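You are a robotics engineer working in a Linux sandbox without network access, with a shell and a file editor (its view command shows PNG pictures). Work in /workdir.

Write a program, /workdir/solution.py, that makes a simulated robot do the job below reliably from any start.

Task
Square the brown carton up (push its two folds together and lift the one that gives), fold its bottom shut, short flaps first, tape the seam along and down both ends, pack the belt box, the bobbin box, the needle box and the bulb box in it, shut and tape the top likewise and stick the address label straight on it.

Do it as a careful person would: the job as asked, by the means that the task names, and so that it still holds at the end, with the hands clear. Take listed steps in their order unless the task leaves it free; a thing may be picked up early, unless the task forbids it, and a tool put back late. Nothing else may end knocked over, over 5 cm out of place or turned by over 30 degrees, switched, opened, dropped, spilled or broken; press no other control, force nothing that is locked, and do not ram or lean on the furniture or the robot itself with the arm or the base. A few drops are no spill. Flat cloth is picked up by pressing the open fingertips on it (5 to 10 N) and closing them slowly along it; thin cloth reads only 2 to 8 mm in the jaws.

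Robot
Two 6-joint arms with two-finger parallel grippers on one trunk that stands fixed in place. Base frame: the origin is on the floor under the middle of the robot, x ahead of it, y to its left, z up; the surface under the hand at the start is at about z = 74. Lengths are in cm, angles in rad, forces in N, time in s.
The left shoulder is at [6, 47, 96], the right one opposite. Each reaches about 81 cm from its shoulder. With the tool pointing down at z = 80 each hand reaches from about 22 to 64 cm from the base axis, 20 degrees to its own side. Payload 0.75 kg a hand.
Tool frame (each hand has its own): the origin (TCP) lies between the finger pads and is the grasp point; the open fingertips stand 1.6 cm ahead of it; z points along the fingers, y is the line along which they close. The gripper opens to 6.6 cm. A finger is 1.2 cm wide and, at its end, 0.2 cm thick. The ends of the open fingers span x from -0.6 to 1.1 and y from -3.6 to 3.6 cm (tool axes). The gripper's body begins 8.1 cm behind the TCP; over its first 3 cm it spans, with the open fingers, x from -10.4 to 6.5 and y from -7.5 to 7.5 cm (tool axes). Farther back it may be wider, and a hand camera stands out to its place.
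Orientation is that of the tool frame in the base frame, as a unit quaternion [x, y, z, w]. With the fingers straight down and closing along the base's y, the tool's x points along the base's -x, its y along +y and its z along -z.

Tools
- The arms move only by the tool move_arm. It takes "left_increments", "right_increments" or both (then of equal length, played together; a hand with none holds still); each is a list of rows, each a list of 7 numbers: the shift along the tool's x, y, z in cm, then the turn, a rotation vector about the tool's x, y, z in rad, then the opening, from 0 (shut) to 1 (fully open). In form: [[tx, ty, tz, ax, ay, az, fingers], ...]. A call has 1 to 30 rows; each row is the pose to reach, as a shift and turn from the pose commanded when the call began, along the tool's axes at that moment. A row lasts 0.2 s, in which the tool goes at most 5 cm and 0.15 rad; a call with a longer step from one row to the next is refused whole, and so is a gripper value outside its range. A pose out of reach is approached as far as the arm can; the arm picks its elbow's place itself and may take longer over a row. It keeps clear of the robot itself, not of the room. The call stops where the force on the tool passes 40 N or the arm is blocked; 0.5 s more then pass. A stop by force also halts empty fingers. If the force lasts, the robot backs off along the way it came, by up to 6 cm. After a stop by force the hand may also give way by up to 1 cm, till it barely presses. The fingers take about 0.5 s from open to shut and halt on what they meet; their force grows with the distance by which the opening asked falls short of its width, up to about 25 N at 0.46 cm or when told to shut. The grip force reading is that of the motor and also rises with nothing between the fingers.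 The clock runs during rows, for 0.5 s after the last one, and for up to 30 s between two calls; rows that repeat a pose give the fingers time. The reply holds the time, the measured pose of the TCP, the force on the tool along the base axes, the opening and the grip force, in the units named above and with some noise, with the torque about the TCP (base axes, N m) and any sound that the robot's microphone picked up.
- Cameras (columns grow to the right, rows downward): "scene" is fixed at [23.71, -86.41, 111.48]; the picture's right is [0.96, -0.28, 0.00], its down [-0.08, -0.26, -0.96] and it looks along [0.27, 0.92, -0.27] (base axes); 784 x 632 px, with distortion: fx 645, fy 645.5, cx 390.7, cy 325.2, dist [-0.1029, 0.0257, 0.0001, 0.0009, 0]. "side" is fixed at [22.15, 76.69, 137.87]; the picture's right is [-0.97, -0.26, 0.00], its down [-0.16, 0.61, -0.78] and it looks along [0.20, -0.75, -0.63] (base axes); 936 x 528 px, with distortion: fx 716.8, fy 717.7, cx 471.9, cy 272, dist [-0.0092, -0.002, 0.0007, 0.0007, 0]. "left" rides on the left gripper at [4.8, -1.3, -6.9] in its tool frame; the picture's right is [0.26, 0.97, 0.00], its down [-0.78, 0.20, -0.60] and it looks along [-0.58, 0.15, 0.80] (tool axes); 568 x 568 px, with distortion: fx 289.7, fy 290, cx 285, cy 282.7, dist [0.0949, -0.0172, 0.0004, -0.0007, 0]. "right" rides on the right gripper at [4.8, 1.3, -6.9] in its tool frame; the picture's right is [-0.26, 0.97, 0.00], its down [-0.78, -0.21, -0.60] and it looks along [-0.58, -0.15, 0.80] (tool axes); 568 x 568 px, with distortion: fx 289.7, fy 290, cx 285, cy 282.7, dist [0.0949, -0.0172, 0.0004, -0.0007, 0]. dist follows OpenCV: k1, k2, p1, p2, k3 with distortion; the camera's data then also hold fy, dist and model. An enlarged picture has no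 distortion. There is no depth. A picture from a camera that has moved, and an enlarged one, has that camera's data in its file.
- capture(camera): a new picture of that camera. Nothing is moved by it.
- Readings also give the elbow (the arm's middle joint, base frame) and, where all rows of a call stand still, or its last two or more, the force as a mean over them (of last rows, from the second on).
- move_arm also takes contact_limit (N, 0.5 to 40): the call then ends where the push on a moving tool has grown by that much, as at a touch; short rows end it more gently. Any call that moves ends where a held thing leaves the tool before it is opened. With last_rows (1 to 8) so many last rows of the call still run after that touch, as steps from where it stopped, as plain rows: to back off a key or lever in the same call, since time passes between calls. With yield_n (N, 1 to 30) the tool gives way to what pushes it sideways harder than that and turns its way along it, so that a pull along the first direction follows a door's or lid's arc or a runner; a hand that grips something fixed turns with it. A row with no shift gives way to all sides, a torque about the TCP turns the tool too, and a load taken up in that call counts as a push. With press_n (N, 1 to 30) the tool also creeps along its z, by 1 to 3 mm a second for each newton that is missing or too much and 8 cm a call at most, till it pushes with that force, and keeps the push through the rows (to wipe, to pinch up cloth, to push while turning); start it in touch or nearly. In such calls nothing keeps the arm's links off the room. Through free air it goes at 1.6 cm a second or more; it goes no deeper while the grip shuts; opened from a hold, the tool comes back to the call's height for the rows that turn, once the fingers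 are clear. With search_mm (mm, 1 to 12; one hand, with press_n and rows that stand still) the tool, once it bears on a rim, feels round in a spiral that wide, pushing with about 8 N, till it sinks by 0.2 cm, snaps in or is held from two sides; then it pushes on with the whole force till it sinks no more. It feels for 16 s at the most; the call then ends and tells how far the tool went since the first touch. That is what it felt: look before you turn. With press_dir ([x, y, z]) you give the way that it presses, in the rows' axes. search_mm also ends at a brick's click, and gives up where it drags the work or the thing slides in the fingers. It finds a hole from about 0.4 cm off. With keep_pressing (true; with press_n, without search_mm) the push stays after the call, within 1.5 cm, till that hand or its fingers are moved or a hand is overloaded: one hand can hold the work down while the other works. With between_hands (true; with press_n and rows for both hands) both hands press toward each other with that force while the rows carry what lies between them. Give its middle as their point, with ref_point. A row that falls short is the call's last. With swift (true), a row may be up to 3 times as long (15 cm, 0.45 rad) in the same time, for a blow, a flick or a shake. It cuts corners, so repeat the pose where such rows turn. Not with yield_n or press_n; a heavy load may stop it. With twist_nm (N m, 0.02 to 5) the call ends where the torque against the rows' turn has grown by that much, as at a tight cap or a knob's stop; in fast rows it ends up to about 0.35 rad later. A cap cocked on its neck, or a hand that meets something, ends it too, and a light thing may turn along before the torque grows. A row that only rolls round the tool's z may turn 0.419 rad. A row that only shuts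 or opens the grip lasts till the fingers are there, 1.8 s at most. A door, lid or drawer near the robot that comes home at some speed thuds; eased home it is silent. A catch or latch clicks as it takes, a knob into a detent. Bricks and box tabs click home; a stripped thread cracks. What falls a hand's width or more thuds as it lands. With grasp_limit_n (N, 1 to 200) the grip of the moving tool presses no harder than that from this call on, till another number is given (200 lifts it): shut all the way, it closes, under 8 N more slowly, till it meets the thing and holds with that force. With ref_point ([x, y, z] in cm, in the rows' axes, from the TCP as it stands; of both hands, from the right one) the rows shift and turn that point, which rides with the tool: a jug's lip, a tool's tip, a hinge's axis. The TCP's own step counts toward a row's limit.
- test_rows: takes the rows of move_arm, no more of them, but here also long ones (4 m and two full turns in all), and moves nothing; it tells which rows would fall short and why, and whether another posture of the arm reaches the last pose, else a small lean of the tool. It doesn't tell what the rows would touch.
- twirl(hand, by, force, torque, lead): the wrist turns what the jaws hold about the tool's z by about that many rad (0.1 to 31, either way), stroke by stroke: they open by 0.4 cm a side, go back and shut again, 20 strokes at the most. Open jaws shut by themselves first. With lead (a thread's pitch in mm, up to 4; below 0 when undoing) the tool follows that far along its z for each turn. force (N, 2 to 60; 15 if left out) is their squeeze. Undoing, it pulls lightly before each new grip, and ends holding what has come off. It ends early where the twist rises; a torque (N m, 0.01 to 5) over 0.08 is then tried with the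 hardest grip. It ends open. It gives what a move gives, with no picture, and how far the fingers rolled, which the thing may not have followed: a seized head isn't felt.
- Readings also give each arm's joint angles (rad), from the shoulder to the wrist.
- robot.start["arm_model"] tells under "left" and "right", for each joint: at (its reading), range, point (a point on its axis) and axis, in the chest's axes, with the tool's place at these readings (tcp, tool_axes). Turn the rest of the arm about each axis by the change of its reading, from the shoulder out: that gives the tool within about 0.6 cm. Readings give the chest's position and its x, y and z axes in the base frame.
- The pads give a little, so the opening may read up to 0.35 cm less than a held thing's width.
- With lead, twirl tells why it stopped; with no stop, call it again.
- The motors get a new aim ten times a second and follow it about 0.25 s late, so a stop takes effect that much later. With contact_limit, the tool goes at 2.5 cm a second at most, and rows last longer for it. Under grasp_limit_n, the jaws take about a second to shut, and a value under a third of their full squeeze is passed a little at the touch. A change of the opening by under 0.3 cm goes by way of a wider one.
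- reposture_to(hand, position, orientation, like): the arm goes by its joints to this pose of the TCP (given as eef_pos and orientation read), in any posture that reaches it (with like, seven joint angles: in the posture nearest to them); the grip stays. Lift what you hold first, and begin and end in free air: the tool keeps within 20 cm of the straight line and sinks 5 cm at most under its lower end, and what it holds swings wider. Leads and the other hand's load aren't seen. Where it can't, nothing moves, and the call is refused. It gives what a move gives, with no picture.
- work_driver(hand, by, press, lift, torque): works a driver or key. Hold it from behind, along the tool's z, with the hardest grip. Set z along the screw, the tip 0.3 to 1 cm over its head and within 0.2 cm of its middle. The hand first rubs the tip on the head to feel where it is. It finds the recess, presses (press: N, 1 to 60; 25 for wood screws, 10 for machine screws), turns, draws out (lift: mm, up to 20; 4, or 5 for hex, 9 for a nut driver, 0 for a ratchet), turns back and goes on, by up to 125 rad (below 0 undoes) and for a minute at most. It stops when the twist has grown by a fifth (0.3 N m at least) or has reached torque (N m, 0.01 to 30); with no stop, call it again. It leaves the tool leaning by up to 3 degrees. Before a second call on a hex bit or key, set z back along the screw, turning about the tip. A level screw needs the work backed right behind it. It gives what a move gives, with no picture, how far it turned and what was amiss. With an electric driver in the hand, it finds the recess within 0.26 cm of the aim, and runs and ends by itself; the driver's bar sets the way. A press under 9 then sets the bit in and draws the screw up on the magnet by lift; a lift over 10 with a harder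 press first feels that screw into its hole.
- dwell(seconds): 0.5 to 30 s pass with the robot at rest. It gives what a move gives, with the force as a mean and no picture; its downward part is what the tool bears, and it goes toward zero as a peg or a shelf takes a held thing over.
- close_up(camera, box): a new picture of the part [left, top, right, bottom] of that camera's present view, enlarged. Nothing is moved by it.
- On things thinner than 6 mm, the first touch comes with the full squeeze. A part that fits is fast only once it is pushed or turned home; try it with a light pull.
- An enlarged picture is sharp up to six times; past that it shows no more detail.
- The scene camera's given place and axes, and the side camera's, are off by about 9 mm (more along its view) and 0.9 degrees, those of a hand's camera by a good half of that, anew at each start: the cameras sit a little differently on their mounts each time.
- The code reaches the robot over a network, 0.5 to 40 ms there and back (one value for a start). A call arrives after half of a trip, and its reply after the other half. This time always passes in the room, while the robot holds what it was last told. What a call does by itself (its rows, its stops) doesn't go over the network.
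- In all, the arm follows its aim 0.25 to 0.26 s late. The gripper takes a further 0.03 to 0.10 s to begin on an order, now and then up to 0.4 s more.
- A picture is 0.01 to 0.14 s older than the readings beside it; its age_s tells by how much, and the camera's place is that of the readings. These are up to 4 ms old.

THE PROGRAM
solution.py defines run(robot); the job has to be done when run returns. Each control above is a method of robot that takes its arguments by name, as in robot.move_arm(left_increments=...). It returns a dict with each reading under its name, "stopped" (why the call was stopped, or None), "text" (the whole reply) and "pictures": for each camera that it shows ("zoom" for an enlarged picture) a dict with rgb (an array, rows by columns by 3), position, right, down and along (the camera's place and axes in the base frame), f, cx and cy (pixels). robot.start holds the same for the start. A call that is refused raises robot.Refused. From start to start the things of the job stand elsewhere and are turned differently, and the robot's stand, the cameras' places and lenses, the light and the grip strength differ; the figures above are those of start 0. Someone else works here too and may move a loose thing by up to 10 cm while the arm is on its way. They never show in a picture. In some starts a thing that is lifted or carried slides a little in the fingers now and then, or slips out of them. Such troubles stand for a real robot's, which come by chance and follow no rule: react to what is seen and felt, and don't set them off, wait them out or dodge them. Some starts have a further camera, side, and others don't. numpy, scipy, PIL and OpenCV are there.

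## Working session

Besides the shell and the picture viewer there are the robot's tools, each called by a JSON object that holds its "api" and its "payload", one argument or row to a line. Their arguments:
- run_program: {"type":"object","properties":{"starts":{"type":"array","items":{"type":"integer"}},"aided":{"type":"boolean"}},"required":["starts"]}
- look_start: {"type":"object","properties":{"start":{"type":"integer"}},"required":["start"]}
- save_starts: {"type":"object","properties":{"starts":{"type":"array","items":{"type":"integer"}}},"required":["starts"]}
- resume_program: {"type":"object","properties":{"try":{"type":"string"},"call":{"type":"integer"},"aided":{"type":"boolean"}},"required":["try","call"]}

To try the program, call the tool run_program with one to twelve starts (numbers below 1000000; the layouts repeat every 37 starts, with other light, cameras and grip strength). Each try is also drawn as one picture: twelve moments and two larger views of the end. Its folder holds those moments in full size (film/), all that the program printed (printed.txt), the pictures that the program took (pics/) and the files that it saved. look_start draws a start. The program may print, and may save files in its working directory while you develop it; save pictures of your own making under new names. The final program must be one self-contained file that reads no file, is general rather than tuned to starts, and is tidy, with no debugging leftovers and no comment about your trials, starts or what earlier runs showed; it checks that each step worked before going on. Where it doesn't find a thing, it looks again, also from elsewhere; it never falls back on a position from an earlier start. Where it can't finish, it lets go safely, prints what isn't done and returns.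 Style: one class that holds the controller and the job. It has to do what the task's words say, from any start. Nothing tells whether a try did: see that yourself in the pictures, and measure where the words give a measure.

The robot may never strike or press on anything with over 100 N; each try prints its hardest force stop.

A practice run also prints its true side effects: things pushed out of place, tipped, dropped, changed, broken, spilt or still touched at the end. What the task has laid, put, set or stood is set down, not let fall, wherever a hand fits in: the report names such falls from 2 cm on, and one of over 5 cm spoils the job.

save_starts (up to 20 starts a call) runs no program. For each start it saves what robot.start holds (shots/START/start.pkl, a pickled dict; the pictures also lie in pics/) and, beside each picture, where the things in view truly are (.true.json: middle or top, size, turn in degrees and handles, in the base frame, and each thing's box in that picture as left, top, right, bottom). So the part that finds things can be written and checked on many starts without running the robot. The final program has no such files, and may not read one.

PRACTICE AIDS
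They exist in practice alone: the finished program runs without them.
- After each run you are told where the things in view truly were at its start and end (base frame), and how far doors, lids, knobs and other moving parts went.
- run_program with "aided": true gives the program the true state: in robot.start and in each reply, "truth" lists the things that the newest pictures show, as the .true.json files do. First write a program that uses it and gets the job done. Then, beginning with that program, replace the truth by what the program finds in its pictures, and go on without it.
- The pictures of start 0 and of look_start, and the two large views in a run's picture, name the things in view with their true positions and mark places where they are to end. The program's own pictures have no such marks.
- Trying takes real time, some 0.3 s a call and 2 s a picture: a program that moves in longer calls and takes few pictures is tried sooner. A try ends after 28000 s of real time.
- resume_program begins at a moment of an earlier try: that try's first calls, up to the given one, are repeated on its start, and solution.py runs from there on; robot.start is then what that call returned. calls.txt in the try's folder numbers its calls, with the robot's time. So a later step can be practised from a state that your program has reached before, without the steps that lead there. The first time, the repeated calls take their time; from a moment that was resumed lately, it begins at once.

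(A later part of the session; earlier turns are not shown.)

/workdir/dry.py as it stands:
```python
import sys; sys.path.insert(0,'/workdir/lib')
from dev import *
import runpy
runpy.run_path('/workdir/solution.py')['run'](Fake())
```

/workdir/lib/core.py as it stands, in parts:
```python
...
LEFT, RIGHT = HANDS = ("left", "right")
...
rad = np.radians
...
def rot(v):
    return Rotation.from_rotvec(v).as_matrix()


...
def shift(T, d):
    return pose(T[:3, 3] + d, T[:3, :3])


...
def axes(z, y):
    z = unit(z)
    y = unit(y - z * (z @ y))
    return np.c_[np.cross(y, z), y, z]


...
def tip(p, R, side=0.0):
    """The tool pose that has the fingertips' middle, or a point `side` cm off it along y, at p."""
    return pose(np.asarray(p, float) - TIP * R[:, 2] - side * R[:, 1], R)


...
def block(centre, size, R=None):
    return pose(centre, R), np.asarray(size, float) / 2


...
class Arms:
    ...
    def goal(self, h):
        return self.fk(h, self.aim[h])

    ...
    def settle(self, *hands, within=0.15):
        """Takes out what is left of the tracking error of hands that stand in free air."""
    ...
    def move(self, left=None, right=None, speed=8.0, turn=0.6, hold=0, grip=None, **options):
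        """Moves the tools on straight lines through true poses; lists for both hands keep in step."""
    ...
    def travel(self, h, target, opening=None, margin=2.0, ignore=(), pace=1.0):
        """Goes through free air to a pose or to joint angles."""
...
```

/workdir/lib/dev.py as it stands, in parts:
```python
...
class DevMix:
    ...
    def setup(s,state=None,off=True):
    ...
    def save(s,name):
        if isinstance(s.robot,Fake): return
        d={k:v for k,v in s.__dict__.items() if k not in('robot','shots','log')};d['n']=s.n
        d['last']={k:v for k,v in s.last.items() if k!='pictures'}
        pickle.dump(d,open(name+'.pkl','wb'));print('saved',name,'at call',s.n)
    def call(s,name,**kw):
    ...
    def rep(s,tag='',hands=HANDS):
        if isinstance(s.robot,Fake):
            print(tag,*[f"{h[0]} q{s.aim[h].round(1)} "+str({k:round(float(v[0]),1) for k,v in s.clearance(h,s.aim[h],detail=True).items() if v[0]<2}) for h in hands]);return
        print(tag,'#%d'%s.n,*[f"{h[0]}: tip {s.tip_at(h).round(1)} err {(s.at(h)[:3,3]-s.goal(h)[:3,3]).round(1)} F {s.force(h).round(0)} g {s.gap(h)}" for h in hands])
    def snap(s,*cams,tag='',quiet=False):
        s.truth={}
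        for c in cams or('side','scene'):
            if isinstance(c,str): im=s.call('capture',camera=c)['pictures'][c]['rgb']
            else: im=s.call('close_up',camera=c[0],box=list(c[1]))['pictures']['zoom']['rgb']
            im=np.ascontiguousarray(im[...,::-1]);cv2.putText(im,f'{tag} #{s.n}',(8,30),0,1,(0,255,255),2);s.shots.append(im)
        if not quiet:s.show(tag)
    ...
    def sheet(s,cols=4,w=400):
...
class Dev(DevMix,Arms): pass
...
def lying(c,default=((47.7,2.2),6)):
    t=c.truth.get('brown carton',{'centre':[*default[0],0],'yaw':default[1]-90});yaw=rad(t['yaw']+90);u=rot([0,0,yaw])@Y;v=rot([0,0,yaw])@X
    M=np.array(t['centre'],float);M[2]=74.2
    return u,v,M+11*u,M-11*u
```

{"api": "resume_program", "payload": {
  "try": "024_start0",
  "call": 29,
  "aided": true
}}

```text
start 0: the program ran to its end; ended at 67 s after 22 calls; force stops 0; side effects: pk carton right is still touched; pk carton back is still touched; pk carton left is still touched; picture: runs/038_start0/film.png
truly, at the start (base frame, cm): brown carton middle [46.5, 1.4, 74.2], turned -87.0 degrees; belt box middle [52.2, 27.6, 75.9], turned -84.0 degrees; brown carton inside top [42.0, 1.1, 81.8], turned -87.0 degrees; bobbin box middle [43.8, 26.5, 75.8], turned -89.0 degrees; needle box middle [33.5, 30.6, 75.6], turned 2.0 degrees; bulb box middle [34.1, 22.1, 76.1], turned 7.0 degrees; address label middle [67.2, -27.2, 81.5], turned -101.0 degrees; brown carton back bottom flap middle [38.5, -14.1, 75.1], turned to 0.0 degrees (shut 90.0, open 0.0); brown carton right bottom flap middle [39.0, -17.6, 74.4], turned to -0.0 degrees (shut 90.0, open 0.0); brown carton back wall middle [47.3, -13.6, 75.1], turned to 178.0 degrees (shut 90.0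, open 0.0); brown carton front bottom flap middle [37.6, 0.9, 74.2], turned to 0.0 degrees (shut 90.0, open 0.0); brown carton right wall middle [47.5, -17.1, 74.4], turned to 2.0 degrees (shut 90.0, open 0.0); brown carton left bottom flap middle [37.8, 4.4, 74.8], turned to 0.0 degrees (shut 90.0, open 0.0); order tray middle [42.3, 26.9, 74.6], turned -86.0 degrees; brown carton left wall middle [46.3, 4.9, 74.8], turned to 2.0 degrees (shut 90.0, open 0.0); brown carton back top flap middle [56.2, -13.1, 75.1], turned to 0.0 degrees (shut 90.0, open 0.0)
truly, at the end (base frame, cm): brown carton middle [48.7, 3.3, 78.5], turned -76.0 degrees; belt box middle [52.2, 27.6, 75.9], turned -84.0 degrees; brown carton inside top [44.1, 5.2, 85.8], turned -76.0 degrees; bobbin box middle [43.8, 26.5, 75.8], turned -89.0 degrees; needle box middle [33.5, 30.6, 75.6], turned 2.0 degrees; bulb box middle [34.1, 22.1, 76.1], turned 7.0 degrees; address label middle [67.2, -27.2, 81.5], turned -101.0 degrees; brown carton right wall middle [52.9, -13.2, 85.7], turned to 2.0 degrees (shut 90.0, open 0.0); brown carton left wall middle [47.9, 6.7, 77.8], turned to 2.0 degrees (shut 90.0, open 0.0); brown carton right top flap middle [61.1, -11.3, 85.3], turned to 0.1 degrees (shut 90.0, open 0.0); brown carton back wall middle [52.0, -9.8, 85.0], turned to 178.0 degrees (shut 90.0, open 0.0); brown carton left top flap middle [56.2, 8.7, 77.5], turned to -1.9 degrees (shut 90.0, open 0.0); brown carton back top flap middle [60.7, -7.8, 84.6], turned to 0.0 degrees (shut 90.0, open 0.0); brown carton right bottom flap middle [44.6, -15.1, 86.1], turned to -0.0 degrees (shut 90.0, open 0.0); brown carton front top flap middle [57.4, 5.4, 78.2], turned to 2.2 degrees (shut 90.0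, open 0.0); brown carton left bottom flap middle [39.6, 4.8, 78.2], turned to -0.1 degrees (shut 90.0, open 0.0)
truly, parts that move: brown carton back bottom flap turns from 90 (shut) to 0 (open) degrees: 0 at the start, 0 to 0 on the way, 0 at the end; brown carton right bottom flap turns from 90 (shut) to 0 (open) degrees: -0 at the start, -0 to -0 on the way, -0 at the end; brown carton back wall turns from 90 (shut) to 0 (open) degrees: 178 at the start, 95 to 178 on the way, 178 at the end; brown carton front bottom flap turns from 90 (shut) to 0 (open) degrees: 0 at the start, 0 to 0.5 on the way, 0.5 at the end; brown carton right wall turns from 90 (shut) to 0 (open) degrees: 2 at the start, 2 to 85 on the way, 2 at the end; brown carton left bottom flap turns from 90 (shut) to 0 (open) degrees: 0 at the start, -0.1 to 0.1 on the way, -0.1 at the end; brown carton left wall turns from 90 (shut) to 0 (open) degrees: 2 at the start, 2 to 85 on the way, 2 at the end; brown carton back top flap turns from 90 (shut) to 0 (open) degrees: 0 at the start, 0 to 0 on the way, 0 at the end
   T rest carton[46.6, -8.1, 74.2]y-83.0t0 lw:36.4 rw:36.4 pe gun[42.5, -39.0, 76.9]y-13.0t0
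pre #37 r: tip [ 49.5 -33.1  83.6] err [-0.1  0.  -0.2] F [ 8.  1. -6.] g 3.99
saved pre at call 37
in #38 l: tip [45.9  2.7 75. ] err [0.6 0.2 0.5] F [1. 1. 8.] g 4.6 r: tip [ 49.4 -28.1  82.3] err [ 0.5 -1.4 -0. ] F [ 0. -5. -3.] g 3.27
   T in carton[46.5, -8.5, 74.7]y-83.0t3 lw:28.8 rw:28.8
(45, 60) #40 l: tip [46.   2.7 75. ] err [0.6 0.2 0.5] F [0. 3. 7.] g 4.6 r: tip [ 49.6 -26.   86. ] err [ 1.1 -2.5  0.2] F [-1. -9. -3.] g 4.14
   T (45, 60) carton[46.7, -8.5, 75.5]y-82.0t7 lw:37.9 rw:37.9
(75, 90) #42 l: tip [46.8  3.6 75. ] err [1.5 1.1 0.5] F [-0.  8. 11.] g 4.52 r: tip [ 51.6 -23.   89.2] err [ 3.6 -5.4  1.8] F [  3. -20.   8.] g 4.6
   T (75, 90) carton[47.9, -7.6, 76.5]y-80.0t12 lw:43.5 rw:43.5
   ! 44 ['stopped in row 5 (right hand): the held thing left the tool; the commanded pose is now the measured one']
   joint miss left [ 0.56  0.74  1.7   1.4   0.59 -2.06] [ 0.31  0.26  1.99  1.07  0.83 -1.88]
   T alone carton[45.8, -1.4, 76.9]y-81.0t14 ftf:1.1 lw:29.4 rw:29.4
saved alone at call 45
   ! 46 ['stopped in row 12 (right hand): the arm was blocked; the commanded pose is now the measured one']
(105, 120, 135) #46 r: tip [ 54.8 -17.   88.9] err [0. 0. 0.] F [ 6. -1.  4.] g 4.29
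   T (105, 120, 135) carton[47.8, -0.4, 77.7]y-75.0t17 ftf:4.5 ltf:-2.5 lw:26.7 rw:26.7
   ! 48 ['stopped in row 11 (right hand): the arm was blocked; the commanded pose is now the measured one']
(150, 165) #48 r: tip [ 54.8 -16.5  86.3] err [0. 0. 0.] F [7. 1. 1.] g 4.29
   T (150, 165) carton[48.1, 2.5, 78.5]y-76.0t23 ftf:1.4 ltf:-1.3 lw:2 rw:2
   ! 50 ['stopped in row 9 (right hand): the arm was blocked; the commanded pose is now the measured one']
   joint miss right [0.41 0.66 1.3  0.54 0.91 0.17] [ 0.12  0.49  1.63  0.95  1.23 -0.43]
   T released carton[48.7, 3.3, 78.5]y-76.0t22 ftf:2.2 ltf:-1.9 lw:2 rw:2
saved rel at call 51
```

View /workdir/tmp/m.png

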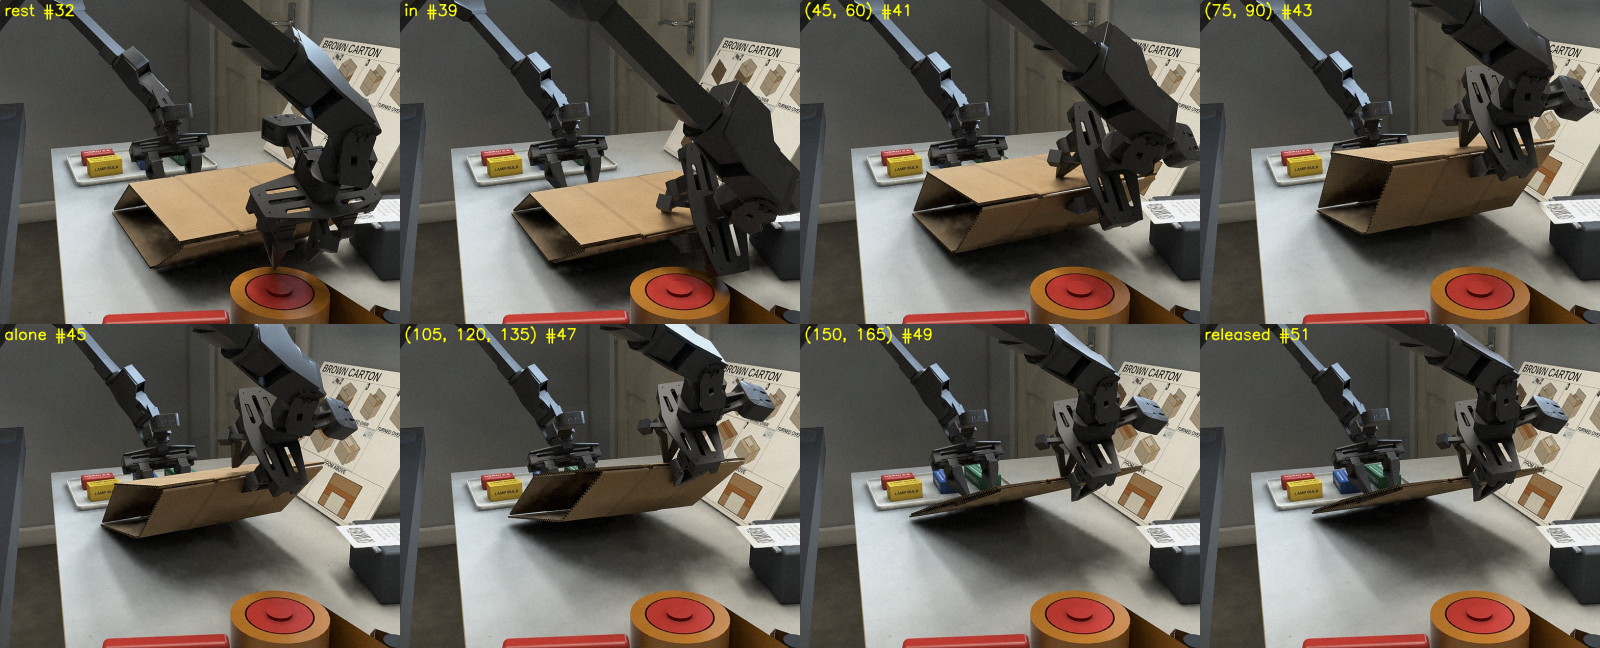

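```bash
cd /workdir
cat > solution.py <<'E'
import sys; sys.path.insert(0,'/workdir/lib')
from dev import *
SC=('scene',(160,160,620,540));SD=('side',(300,100,700,400))
def run(robot):
    c=Dev(robot).setup('038_start0/pre')
    try: job(c)
    finally: c.sheet(4,400)
def job(c):
    u,v,A,B=lying(c,((46.6,-8.1),7))
    RRf=lambda a:axes(-Z*np.cos(a)+u*np.sin(a),-v)
    wall=lambda O,th,r,out:O+r*(-u*np.cos(rad(th))+Z*np.sin(rad(th)))+out*(u*np.sin(rad(th))+Z*np.cos(rad(th)))
    z=rot(Z*rad(-15))@(v*np.cos(.7)-Z*np.sin(.7));R=axes(z,np.cross(Z,z))@rot(Z*rad(30))
    E=B+u*10-v*10.9+Z*.15
    c.move(left=shift(c.goal(LEFT),u*3+Z*14),right=shift(c.goal(RIGHT),Z*7),speed=12)
    c.solids['carton']=block((A+B)/2-u*6+Z*4,[25,36,8],np.c_[v,u,Z])
    c.travel(LEFT,tip(E-v*4+Z*4,R),opening=0);c.settle(LEFT)
    c.move(left=[tip(E+Z*1.2,R),tip(E-Z*.8,R)],speed=4,hold=1);c.rep('pin',[LEFT])
    B=B-v*3
    C=lambda th:tip(wall(B,th,15.2,0)-Z*1.8-u*.8,RRf(.3))
    c.travel(RIGHT,shift(C(33),-u*2+Z*4),opening=.7)
    c.move(right=[shift(C(33),-u*2),C(33)]);c.snap(SC,tag='in')
    c.move(right=[C(t) for t in (45,60,75)]+[tip(wall(B,90,13,0),RRf(.45))],speed=6,hold=1);c.rep(90);c.snap(SC,tag='90');c.save('p90')
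    W=lambda th:tip(wall(B,th,12.5,.3),RRf(.45))
    for ths in ((105,120),(135,150),(165,)):
        c.move(right=[W(t) for t in ths],speed=6,hold=1);c.rep(ths,[RIGHT]);c.snap(SC,tag=str(ths))
    c.move(right=[W(t) for t in (150,135,120,105,90,75,60,50)],speed=8,hold=3);c.snap(SC,tag='released');c.save('rel')
    c.call('dwell',seconds=10);c.snap(SC)
E
python dry.py
```

```text
Traceback (most recent call last):
  File "/workdir/dry.py", line 4, in <module>
    runpy.run_path('/workdir/solution.py')['run'](Fake())
    ~~~~~~~~~~~~~~~~~~~~~~~~~~~~~~~~~~~~~~~~~~~~~^^^^^^^^
  File "/workdir/solution.py", line 6, in run
    try: job(c)
         ~~~^^^
  File "/workdir/solution.py", line 17, in job
    c.move(left=[tip(E+Z*1.2,R),tip(E-Z*.8,R)],speed=4,hold=1);c.rep('pin',[LEFT])
    ~~~~~~^^^^^^^^^^^^^^^^^^^^^^^^^^^^^^^^^^^^^^^^^^^^^^^^^^^^
  File "/workdir/lib/core.py", line 342, in move
    raise Stuck("a hand cannot follow its way")
core.Stuck: a hand cannot follow its way
```

```bash
cd /workdir; sed -i 's/z=rot(Z\*rad(-15))/z=rot(Z*rad(-27))/; s/E=B+u\*10-v\*10.9/E=B+u*11-v*11.0/' solution.py; python dry.py
```

```text
pin l q[ 1.3  1.1  1.2 -1.2  0.7  1.3] {'table': -0.9, 'platform': 0.7, 'carton': -1.3}
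90 l q[ 1.3  1.1  1.2 -1.2  0.7  1.3] {'table': -0.9, 'platform': 0.7, 'carton': -1.3} r q[ 0.4  0.4  1.7  0.5  1.  -1.5] {}
(105, 120) r q[ 0.6  0.5  1.6  0.5  0.9 -1.4] {}
(135, 150) r q[ 0.6  0.7  1.5  0.5  0.8 -1.4] {'carton': -2.3}
(165,) r q[ 0.7  0.7  1.5  0.6  0.8 -1.4] {'carton': -3.8}
```

{"api": "resume_program", "payload": {
  "try": "038_start0",
  "call": 37,
  "aided": true
}}

```text
start 0: the program ran to its end; ended at 89 s after 21 calls; force stops 1, the hardest at 40 N; side effects: none; picture: runs/039_start0/film.png
truly, at the start (base frame, cm): brown carton middle [46.5, 1.4, 74.2], turned -87.0 degrees; belt box middle [52.2, 27.6, 75.9], turned -84.0 degrees; brown carton inside top [42.0, 1.1, 81.8], turned -87.0 degrees; bobbin box middle [43.8, 26.5, 75.8], turned -89.0 degrees; needle box middle [33.5, 30.6, 75.6], turned 2.0 degrees; bulb box middle [34.1, 22.1, 76.1], turned 7.0 degrees; address label middle [67.2, -27.2, 81.5], turned -101.0 degrees; brown carton back bottom flap middle [38.5, -14.1, 75.1], turned to 0.0 degrees (shut 90.0, open 0.0); brown carton right bottom flap middle [39.0, -17.6, 74.4], turned to -0.0 degrees (shut 90.0, open 0.0); brown carton back wall middle [47.3, -13.6, 75.1], turned to 178.0 degrees (shut 90.0, open 0.0); brown carton front bottom flap middle [37.6, 0.9, 74.2], turned to 0.0 degrees (shut 90.0, open 0.0); brown carton right wall middle [47.5, -17.1, 74.4], turned to 2.0 degrees (shut 90.0, open 0.0); brown carton left bottom flap middle [37.8, 4.4, 74.8], turned to 0.0 degrees (shut 90.0, open 0.0); order tray middle [42.3, 26.9, 74.6], turned -86.0 degrees; brown carton left wall middle [46.3, 4.9, 74.8], turned to 2.0 degrees (shut 90.0, open 0.0); brown carton back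 top flap middle [56.2, -13.1, 75.1], turned to 0.0 degrees (shut 90.0, open 0.0)
truly, at the end (base frame, cm): brown carton middle [47.2, 3.0, 74.2], turned -83.0 degrees; belt box middle [52.2, 27.6, 75.9], turned -84.0 degrees; bobbin box middle [43.8, 26.5, 75.8], turned -89.0 degrees; needle box middle [33.5, 30.6, 75.6], turned 2.0 degrees; bulb box middle [34.1, 22.1, 76.1], turned 7.0 degrees; address label middle [67.2, -27.2, 81.5], turned -101.0 degrees; brown carton right bottom flap middle [40.3, -10.4, 81.7], turned to 1.4 degrees (shut 90.0, open 0.0); brown carton front bottom flap middle [38.4, 1.9, 74.2], turned to 0.2 degrees (shut 90.0, open 0.0); brown carton right wall middle [48.7, -9.5, 81.7], turned to 79.6 degrees (shut 90.0, open 0.0); red tape gun middle [42.5, -39.0, 76.9], turned -13.0 degrees; brown carton back bottom flap middle [38.7, -0.7, 89.4], turned to -1.2 degrees (shut 90.0, open 0.0); brown carton back wall middle [47.6, 0.3, 89.3], turned to 100.4 degrees (shut 90.0, open 0.0); brown carton right top flap middle [57.2, -8.4, 81.7], turned to 0.0 degrees (shut 90.0, open 0.0); brown carton left bottom flap middle [37.7, 11.3, 81.7], turned to 6.2 degrees (shut 90.0, open 0.0); label feeder middle [69.8, -27.7, 77.7], turned -101.0 degrees; brown carton front top flap middle [56.1, 4.0, 74.2], turned to 1.0 degrees (shut 90.0, open 0.0)
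truly, parts that move: brown carton back bottom flap turns from 90 (shut) to 0 (open) degrees: 0 at the start, -3.2 to 0 on the way, -1.2 at the end; brown carton right bottom flap turns from 90 (shut) to 0 (open) degrees: -0 at the start, -0 to 2.4 on the way, 1.4 at the end; brown carton back wall turns from 90 (shut) to 0 (open) degrees: 178 at the start, 45 to 178 on the way, 100.4 at the end; brown carton front bottom flap turns from 90 (shut) to 0 (open) degrees: 0 at the start, -0.1 to 0.5 on the way, 0.2 at the end; brown carton right wall turns from 90 (shut) to 0 (open) degrees: 2 at the start, 2 to 135 on the way, 79.6 at the end; brown carton left bottom flap turns from 90 (shut) to 0 (open) degrees: 0 at the start, 0 to 6.6 on the way, 6.2 at the end; brown carton left wall turns from 90 (shut) to 0 (open) degrees: 2 at the start, 2 to 135 on the way, 108.8 at the end; brown carton back top flap turns from 90 (shut) to 0 (open) degrees: 0 at the start, 0 to 0 on the way, 0 at the end
   ! 40 ["left hand out of reach, approached as far as the arm can: row 1 (row 1: the arm would meet the robot's body; short by 0.7 cm and 0.017 rad)"]
   ! 41 ["left hand out of reach, approached as far as the arm can: row 1 (row 1: the arm would meet the robot's body; short by 0.4 cm and 0.017 rad)"]
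   ! 42 ["left hand out of reach, approached as far as the arm can: row 1 (row 1: the arm would meet the robot's body; short by 0.3 cm and 0.017 rad)"]
pin #43 l: tip [ 36.5 -10.2  75.3] err [ 0.8 -0.6  1.7] F [-2.  8. 14.] g 0.0
   T in carton[46.6, -8.2, 74.2]y-83.0t0 lw:35.8 rw:35.8 pe gun[42.5, -39.0, 76.9]y-13.0t0
90 #47 l: tip [ 36.5 -10.2  75.3] err [ 0.8 -0.7  1.7] F [-2.  5. 12.] g 0.0 r: tip [ 45.3 -19.7  87.5] err [ 0.3 -0.2  0.3] F [-2. -4.  3.] g 4.6
   T 90 carton[46.9, -7.7, 74.2]y-81.0t0 ftf:1.3 lbf:6.6 lw:92.2 rw:92.2
saved p90 at call 48
(105, 120) #49 r: tip [ 44.6 -13.5  85.2] err [ 0.5 -0.5  0.3] F [-8. -8.  2.] g 4.6
   T (105, 120) carton[46.9, -7.7, 74.2]y-81.0t0 bbf:-1.7 ftf:1.3 lbf:6.6 lw:122.8 rw:122.8
(135, 150) #51 r: tip [45.9 -9.2 83.6] err [ 2.2 -0.7  3.4] F [-11. -18.  28.] g 4.71
   T (135, 150) carton[47.9, -5.3, 74.2]y-77.0t0 bbf:-3.2 ftf:1.3 lbf:6.6 rbf:2.4 rw:135
   ! 53 ['stopped in row 3 (right hand): the force on the tool passed its limit at 40 N (the readings are from after the stop); the commanded pose is now the measured one']
(165,) #53 r: tip [45.9 -8.9 82.5] err [0. 0. 0.] F [ 1. -1. -5.] g 4.6
   T (165,) carton[47.8, 1.2, 74.2]y-79.0t0 bbf:-1.3 ftf:1 lbf:6.2 lw:108.8 rbf:1.6 rw:108.8
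   T released carton[47.2, 3.0, 74.2]y-83.0t0 bbf:-1.2 lbf:6.2 rbf:1.4 rw:79.6 pe gun[42.5, -39.0, 76.9]y-13.0t0
saved rel at call 56
   T  carton[47.2, 3.0, 74.2]y-83.0t0 bbf:-1.2 lbf:6.2 rbf:1.4 rw:79.6 pe gun[42.5, -39.0, 76.9]y-13.0t0
```

View /workdir/tmp/m.png

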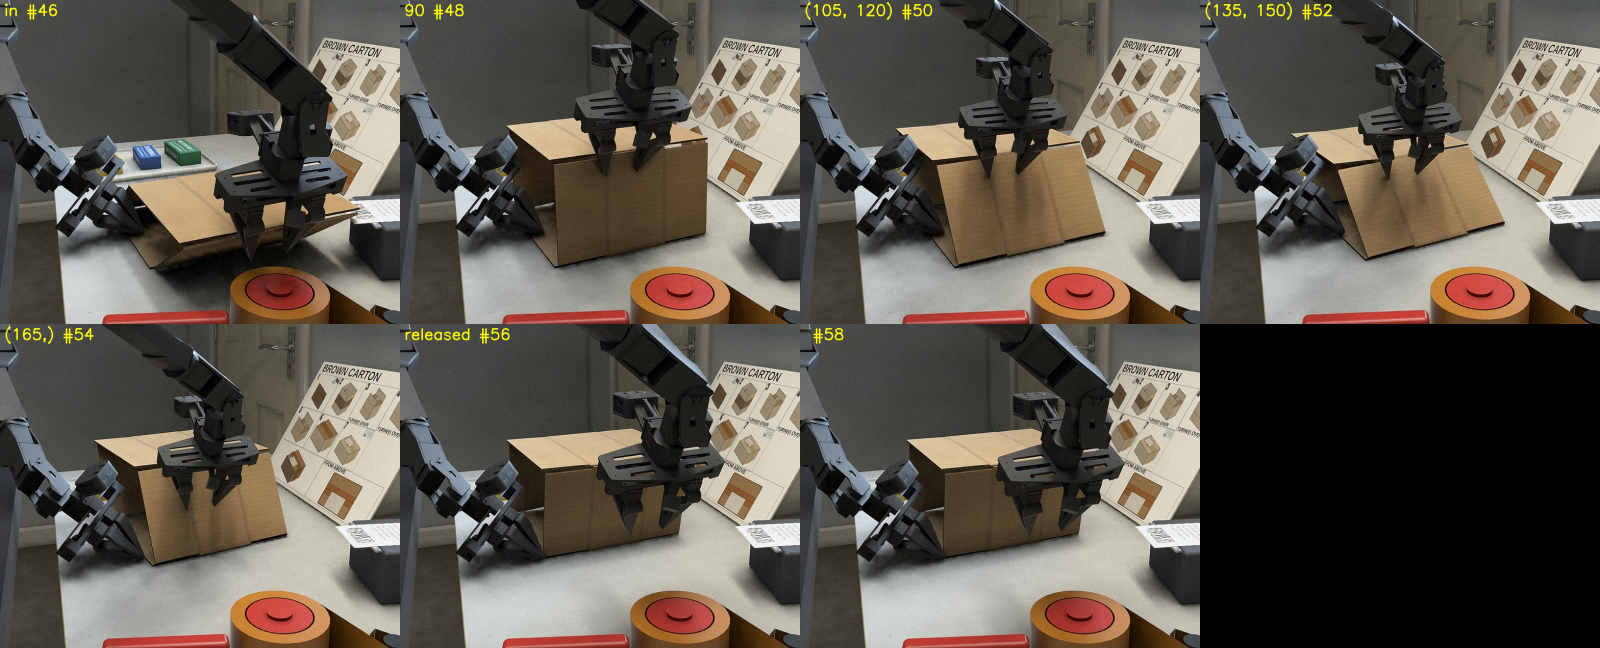

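```bash
cd /workdir; ls; wc -l lib/*.py
```

```text
an1.py
an2.py
an3.py
an4.py
an5.py
camerr.py
dry.py
lib
mont.py
pics
runs
shots
solution.py
start0
summ.py
tmp
   43 lib/base.py
  382 lib/core.py
   90 lib/ctl.py
   93 lib/dev.py
   26 lib/vis.py
  634 total
```

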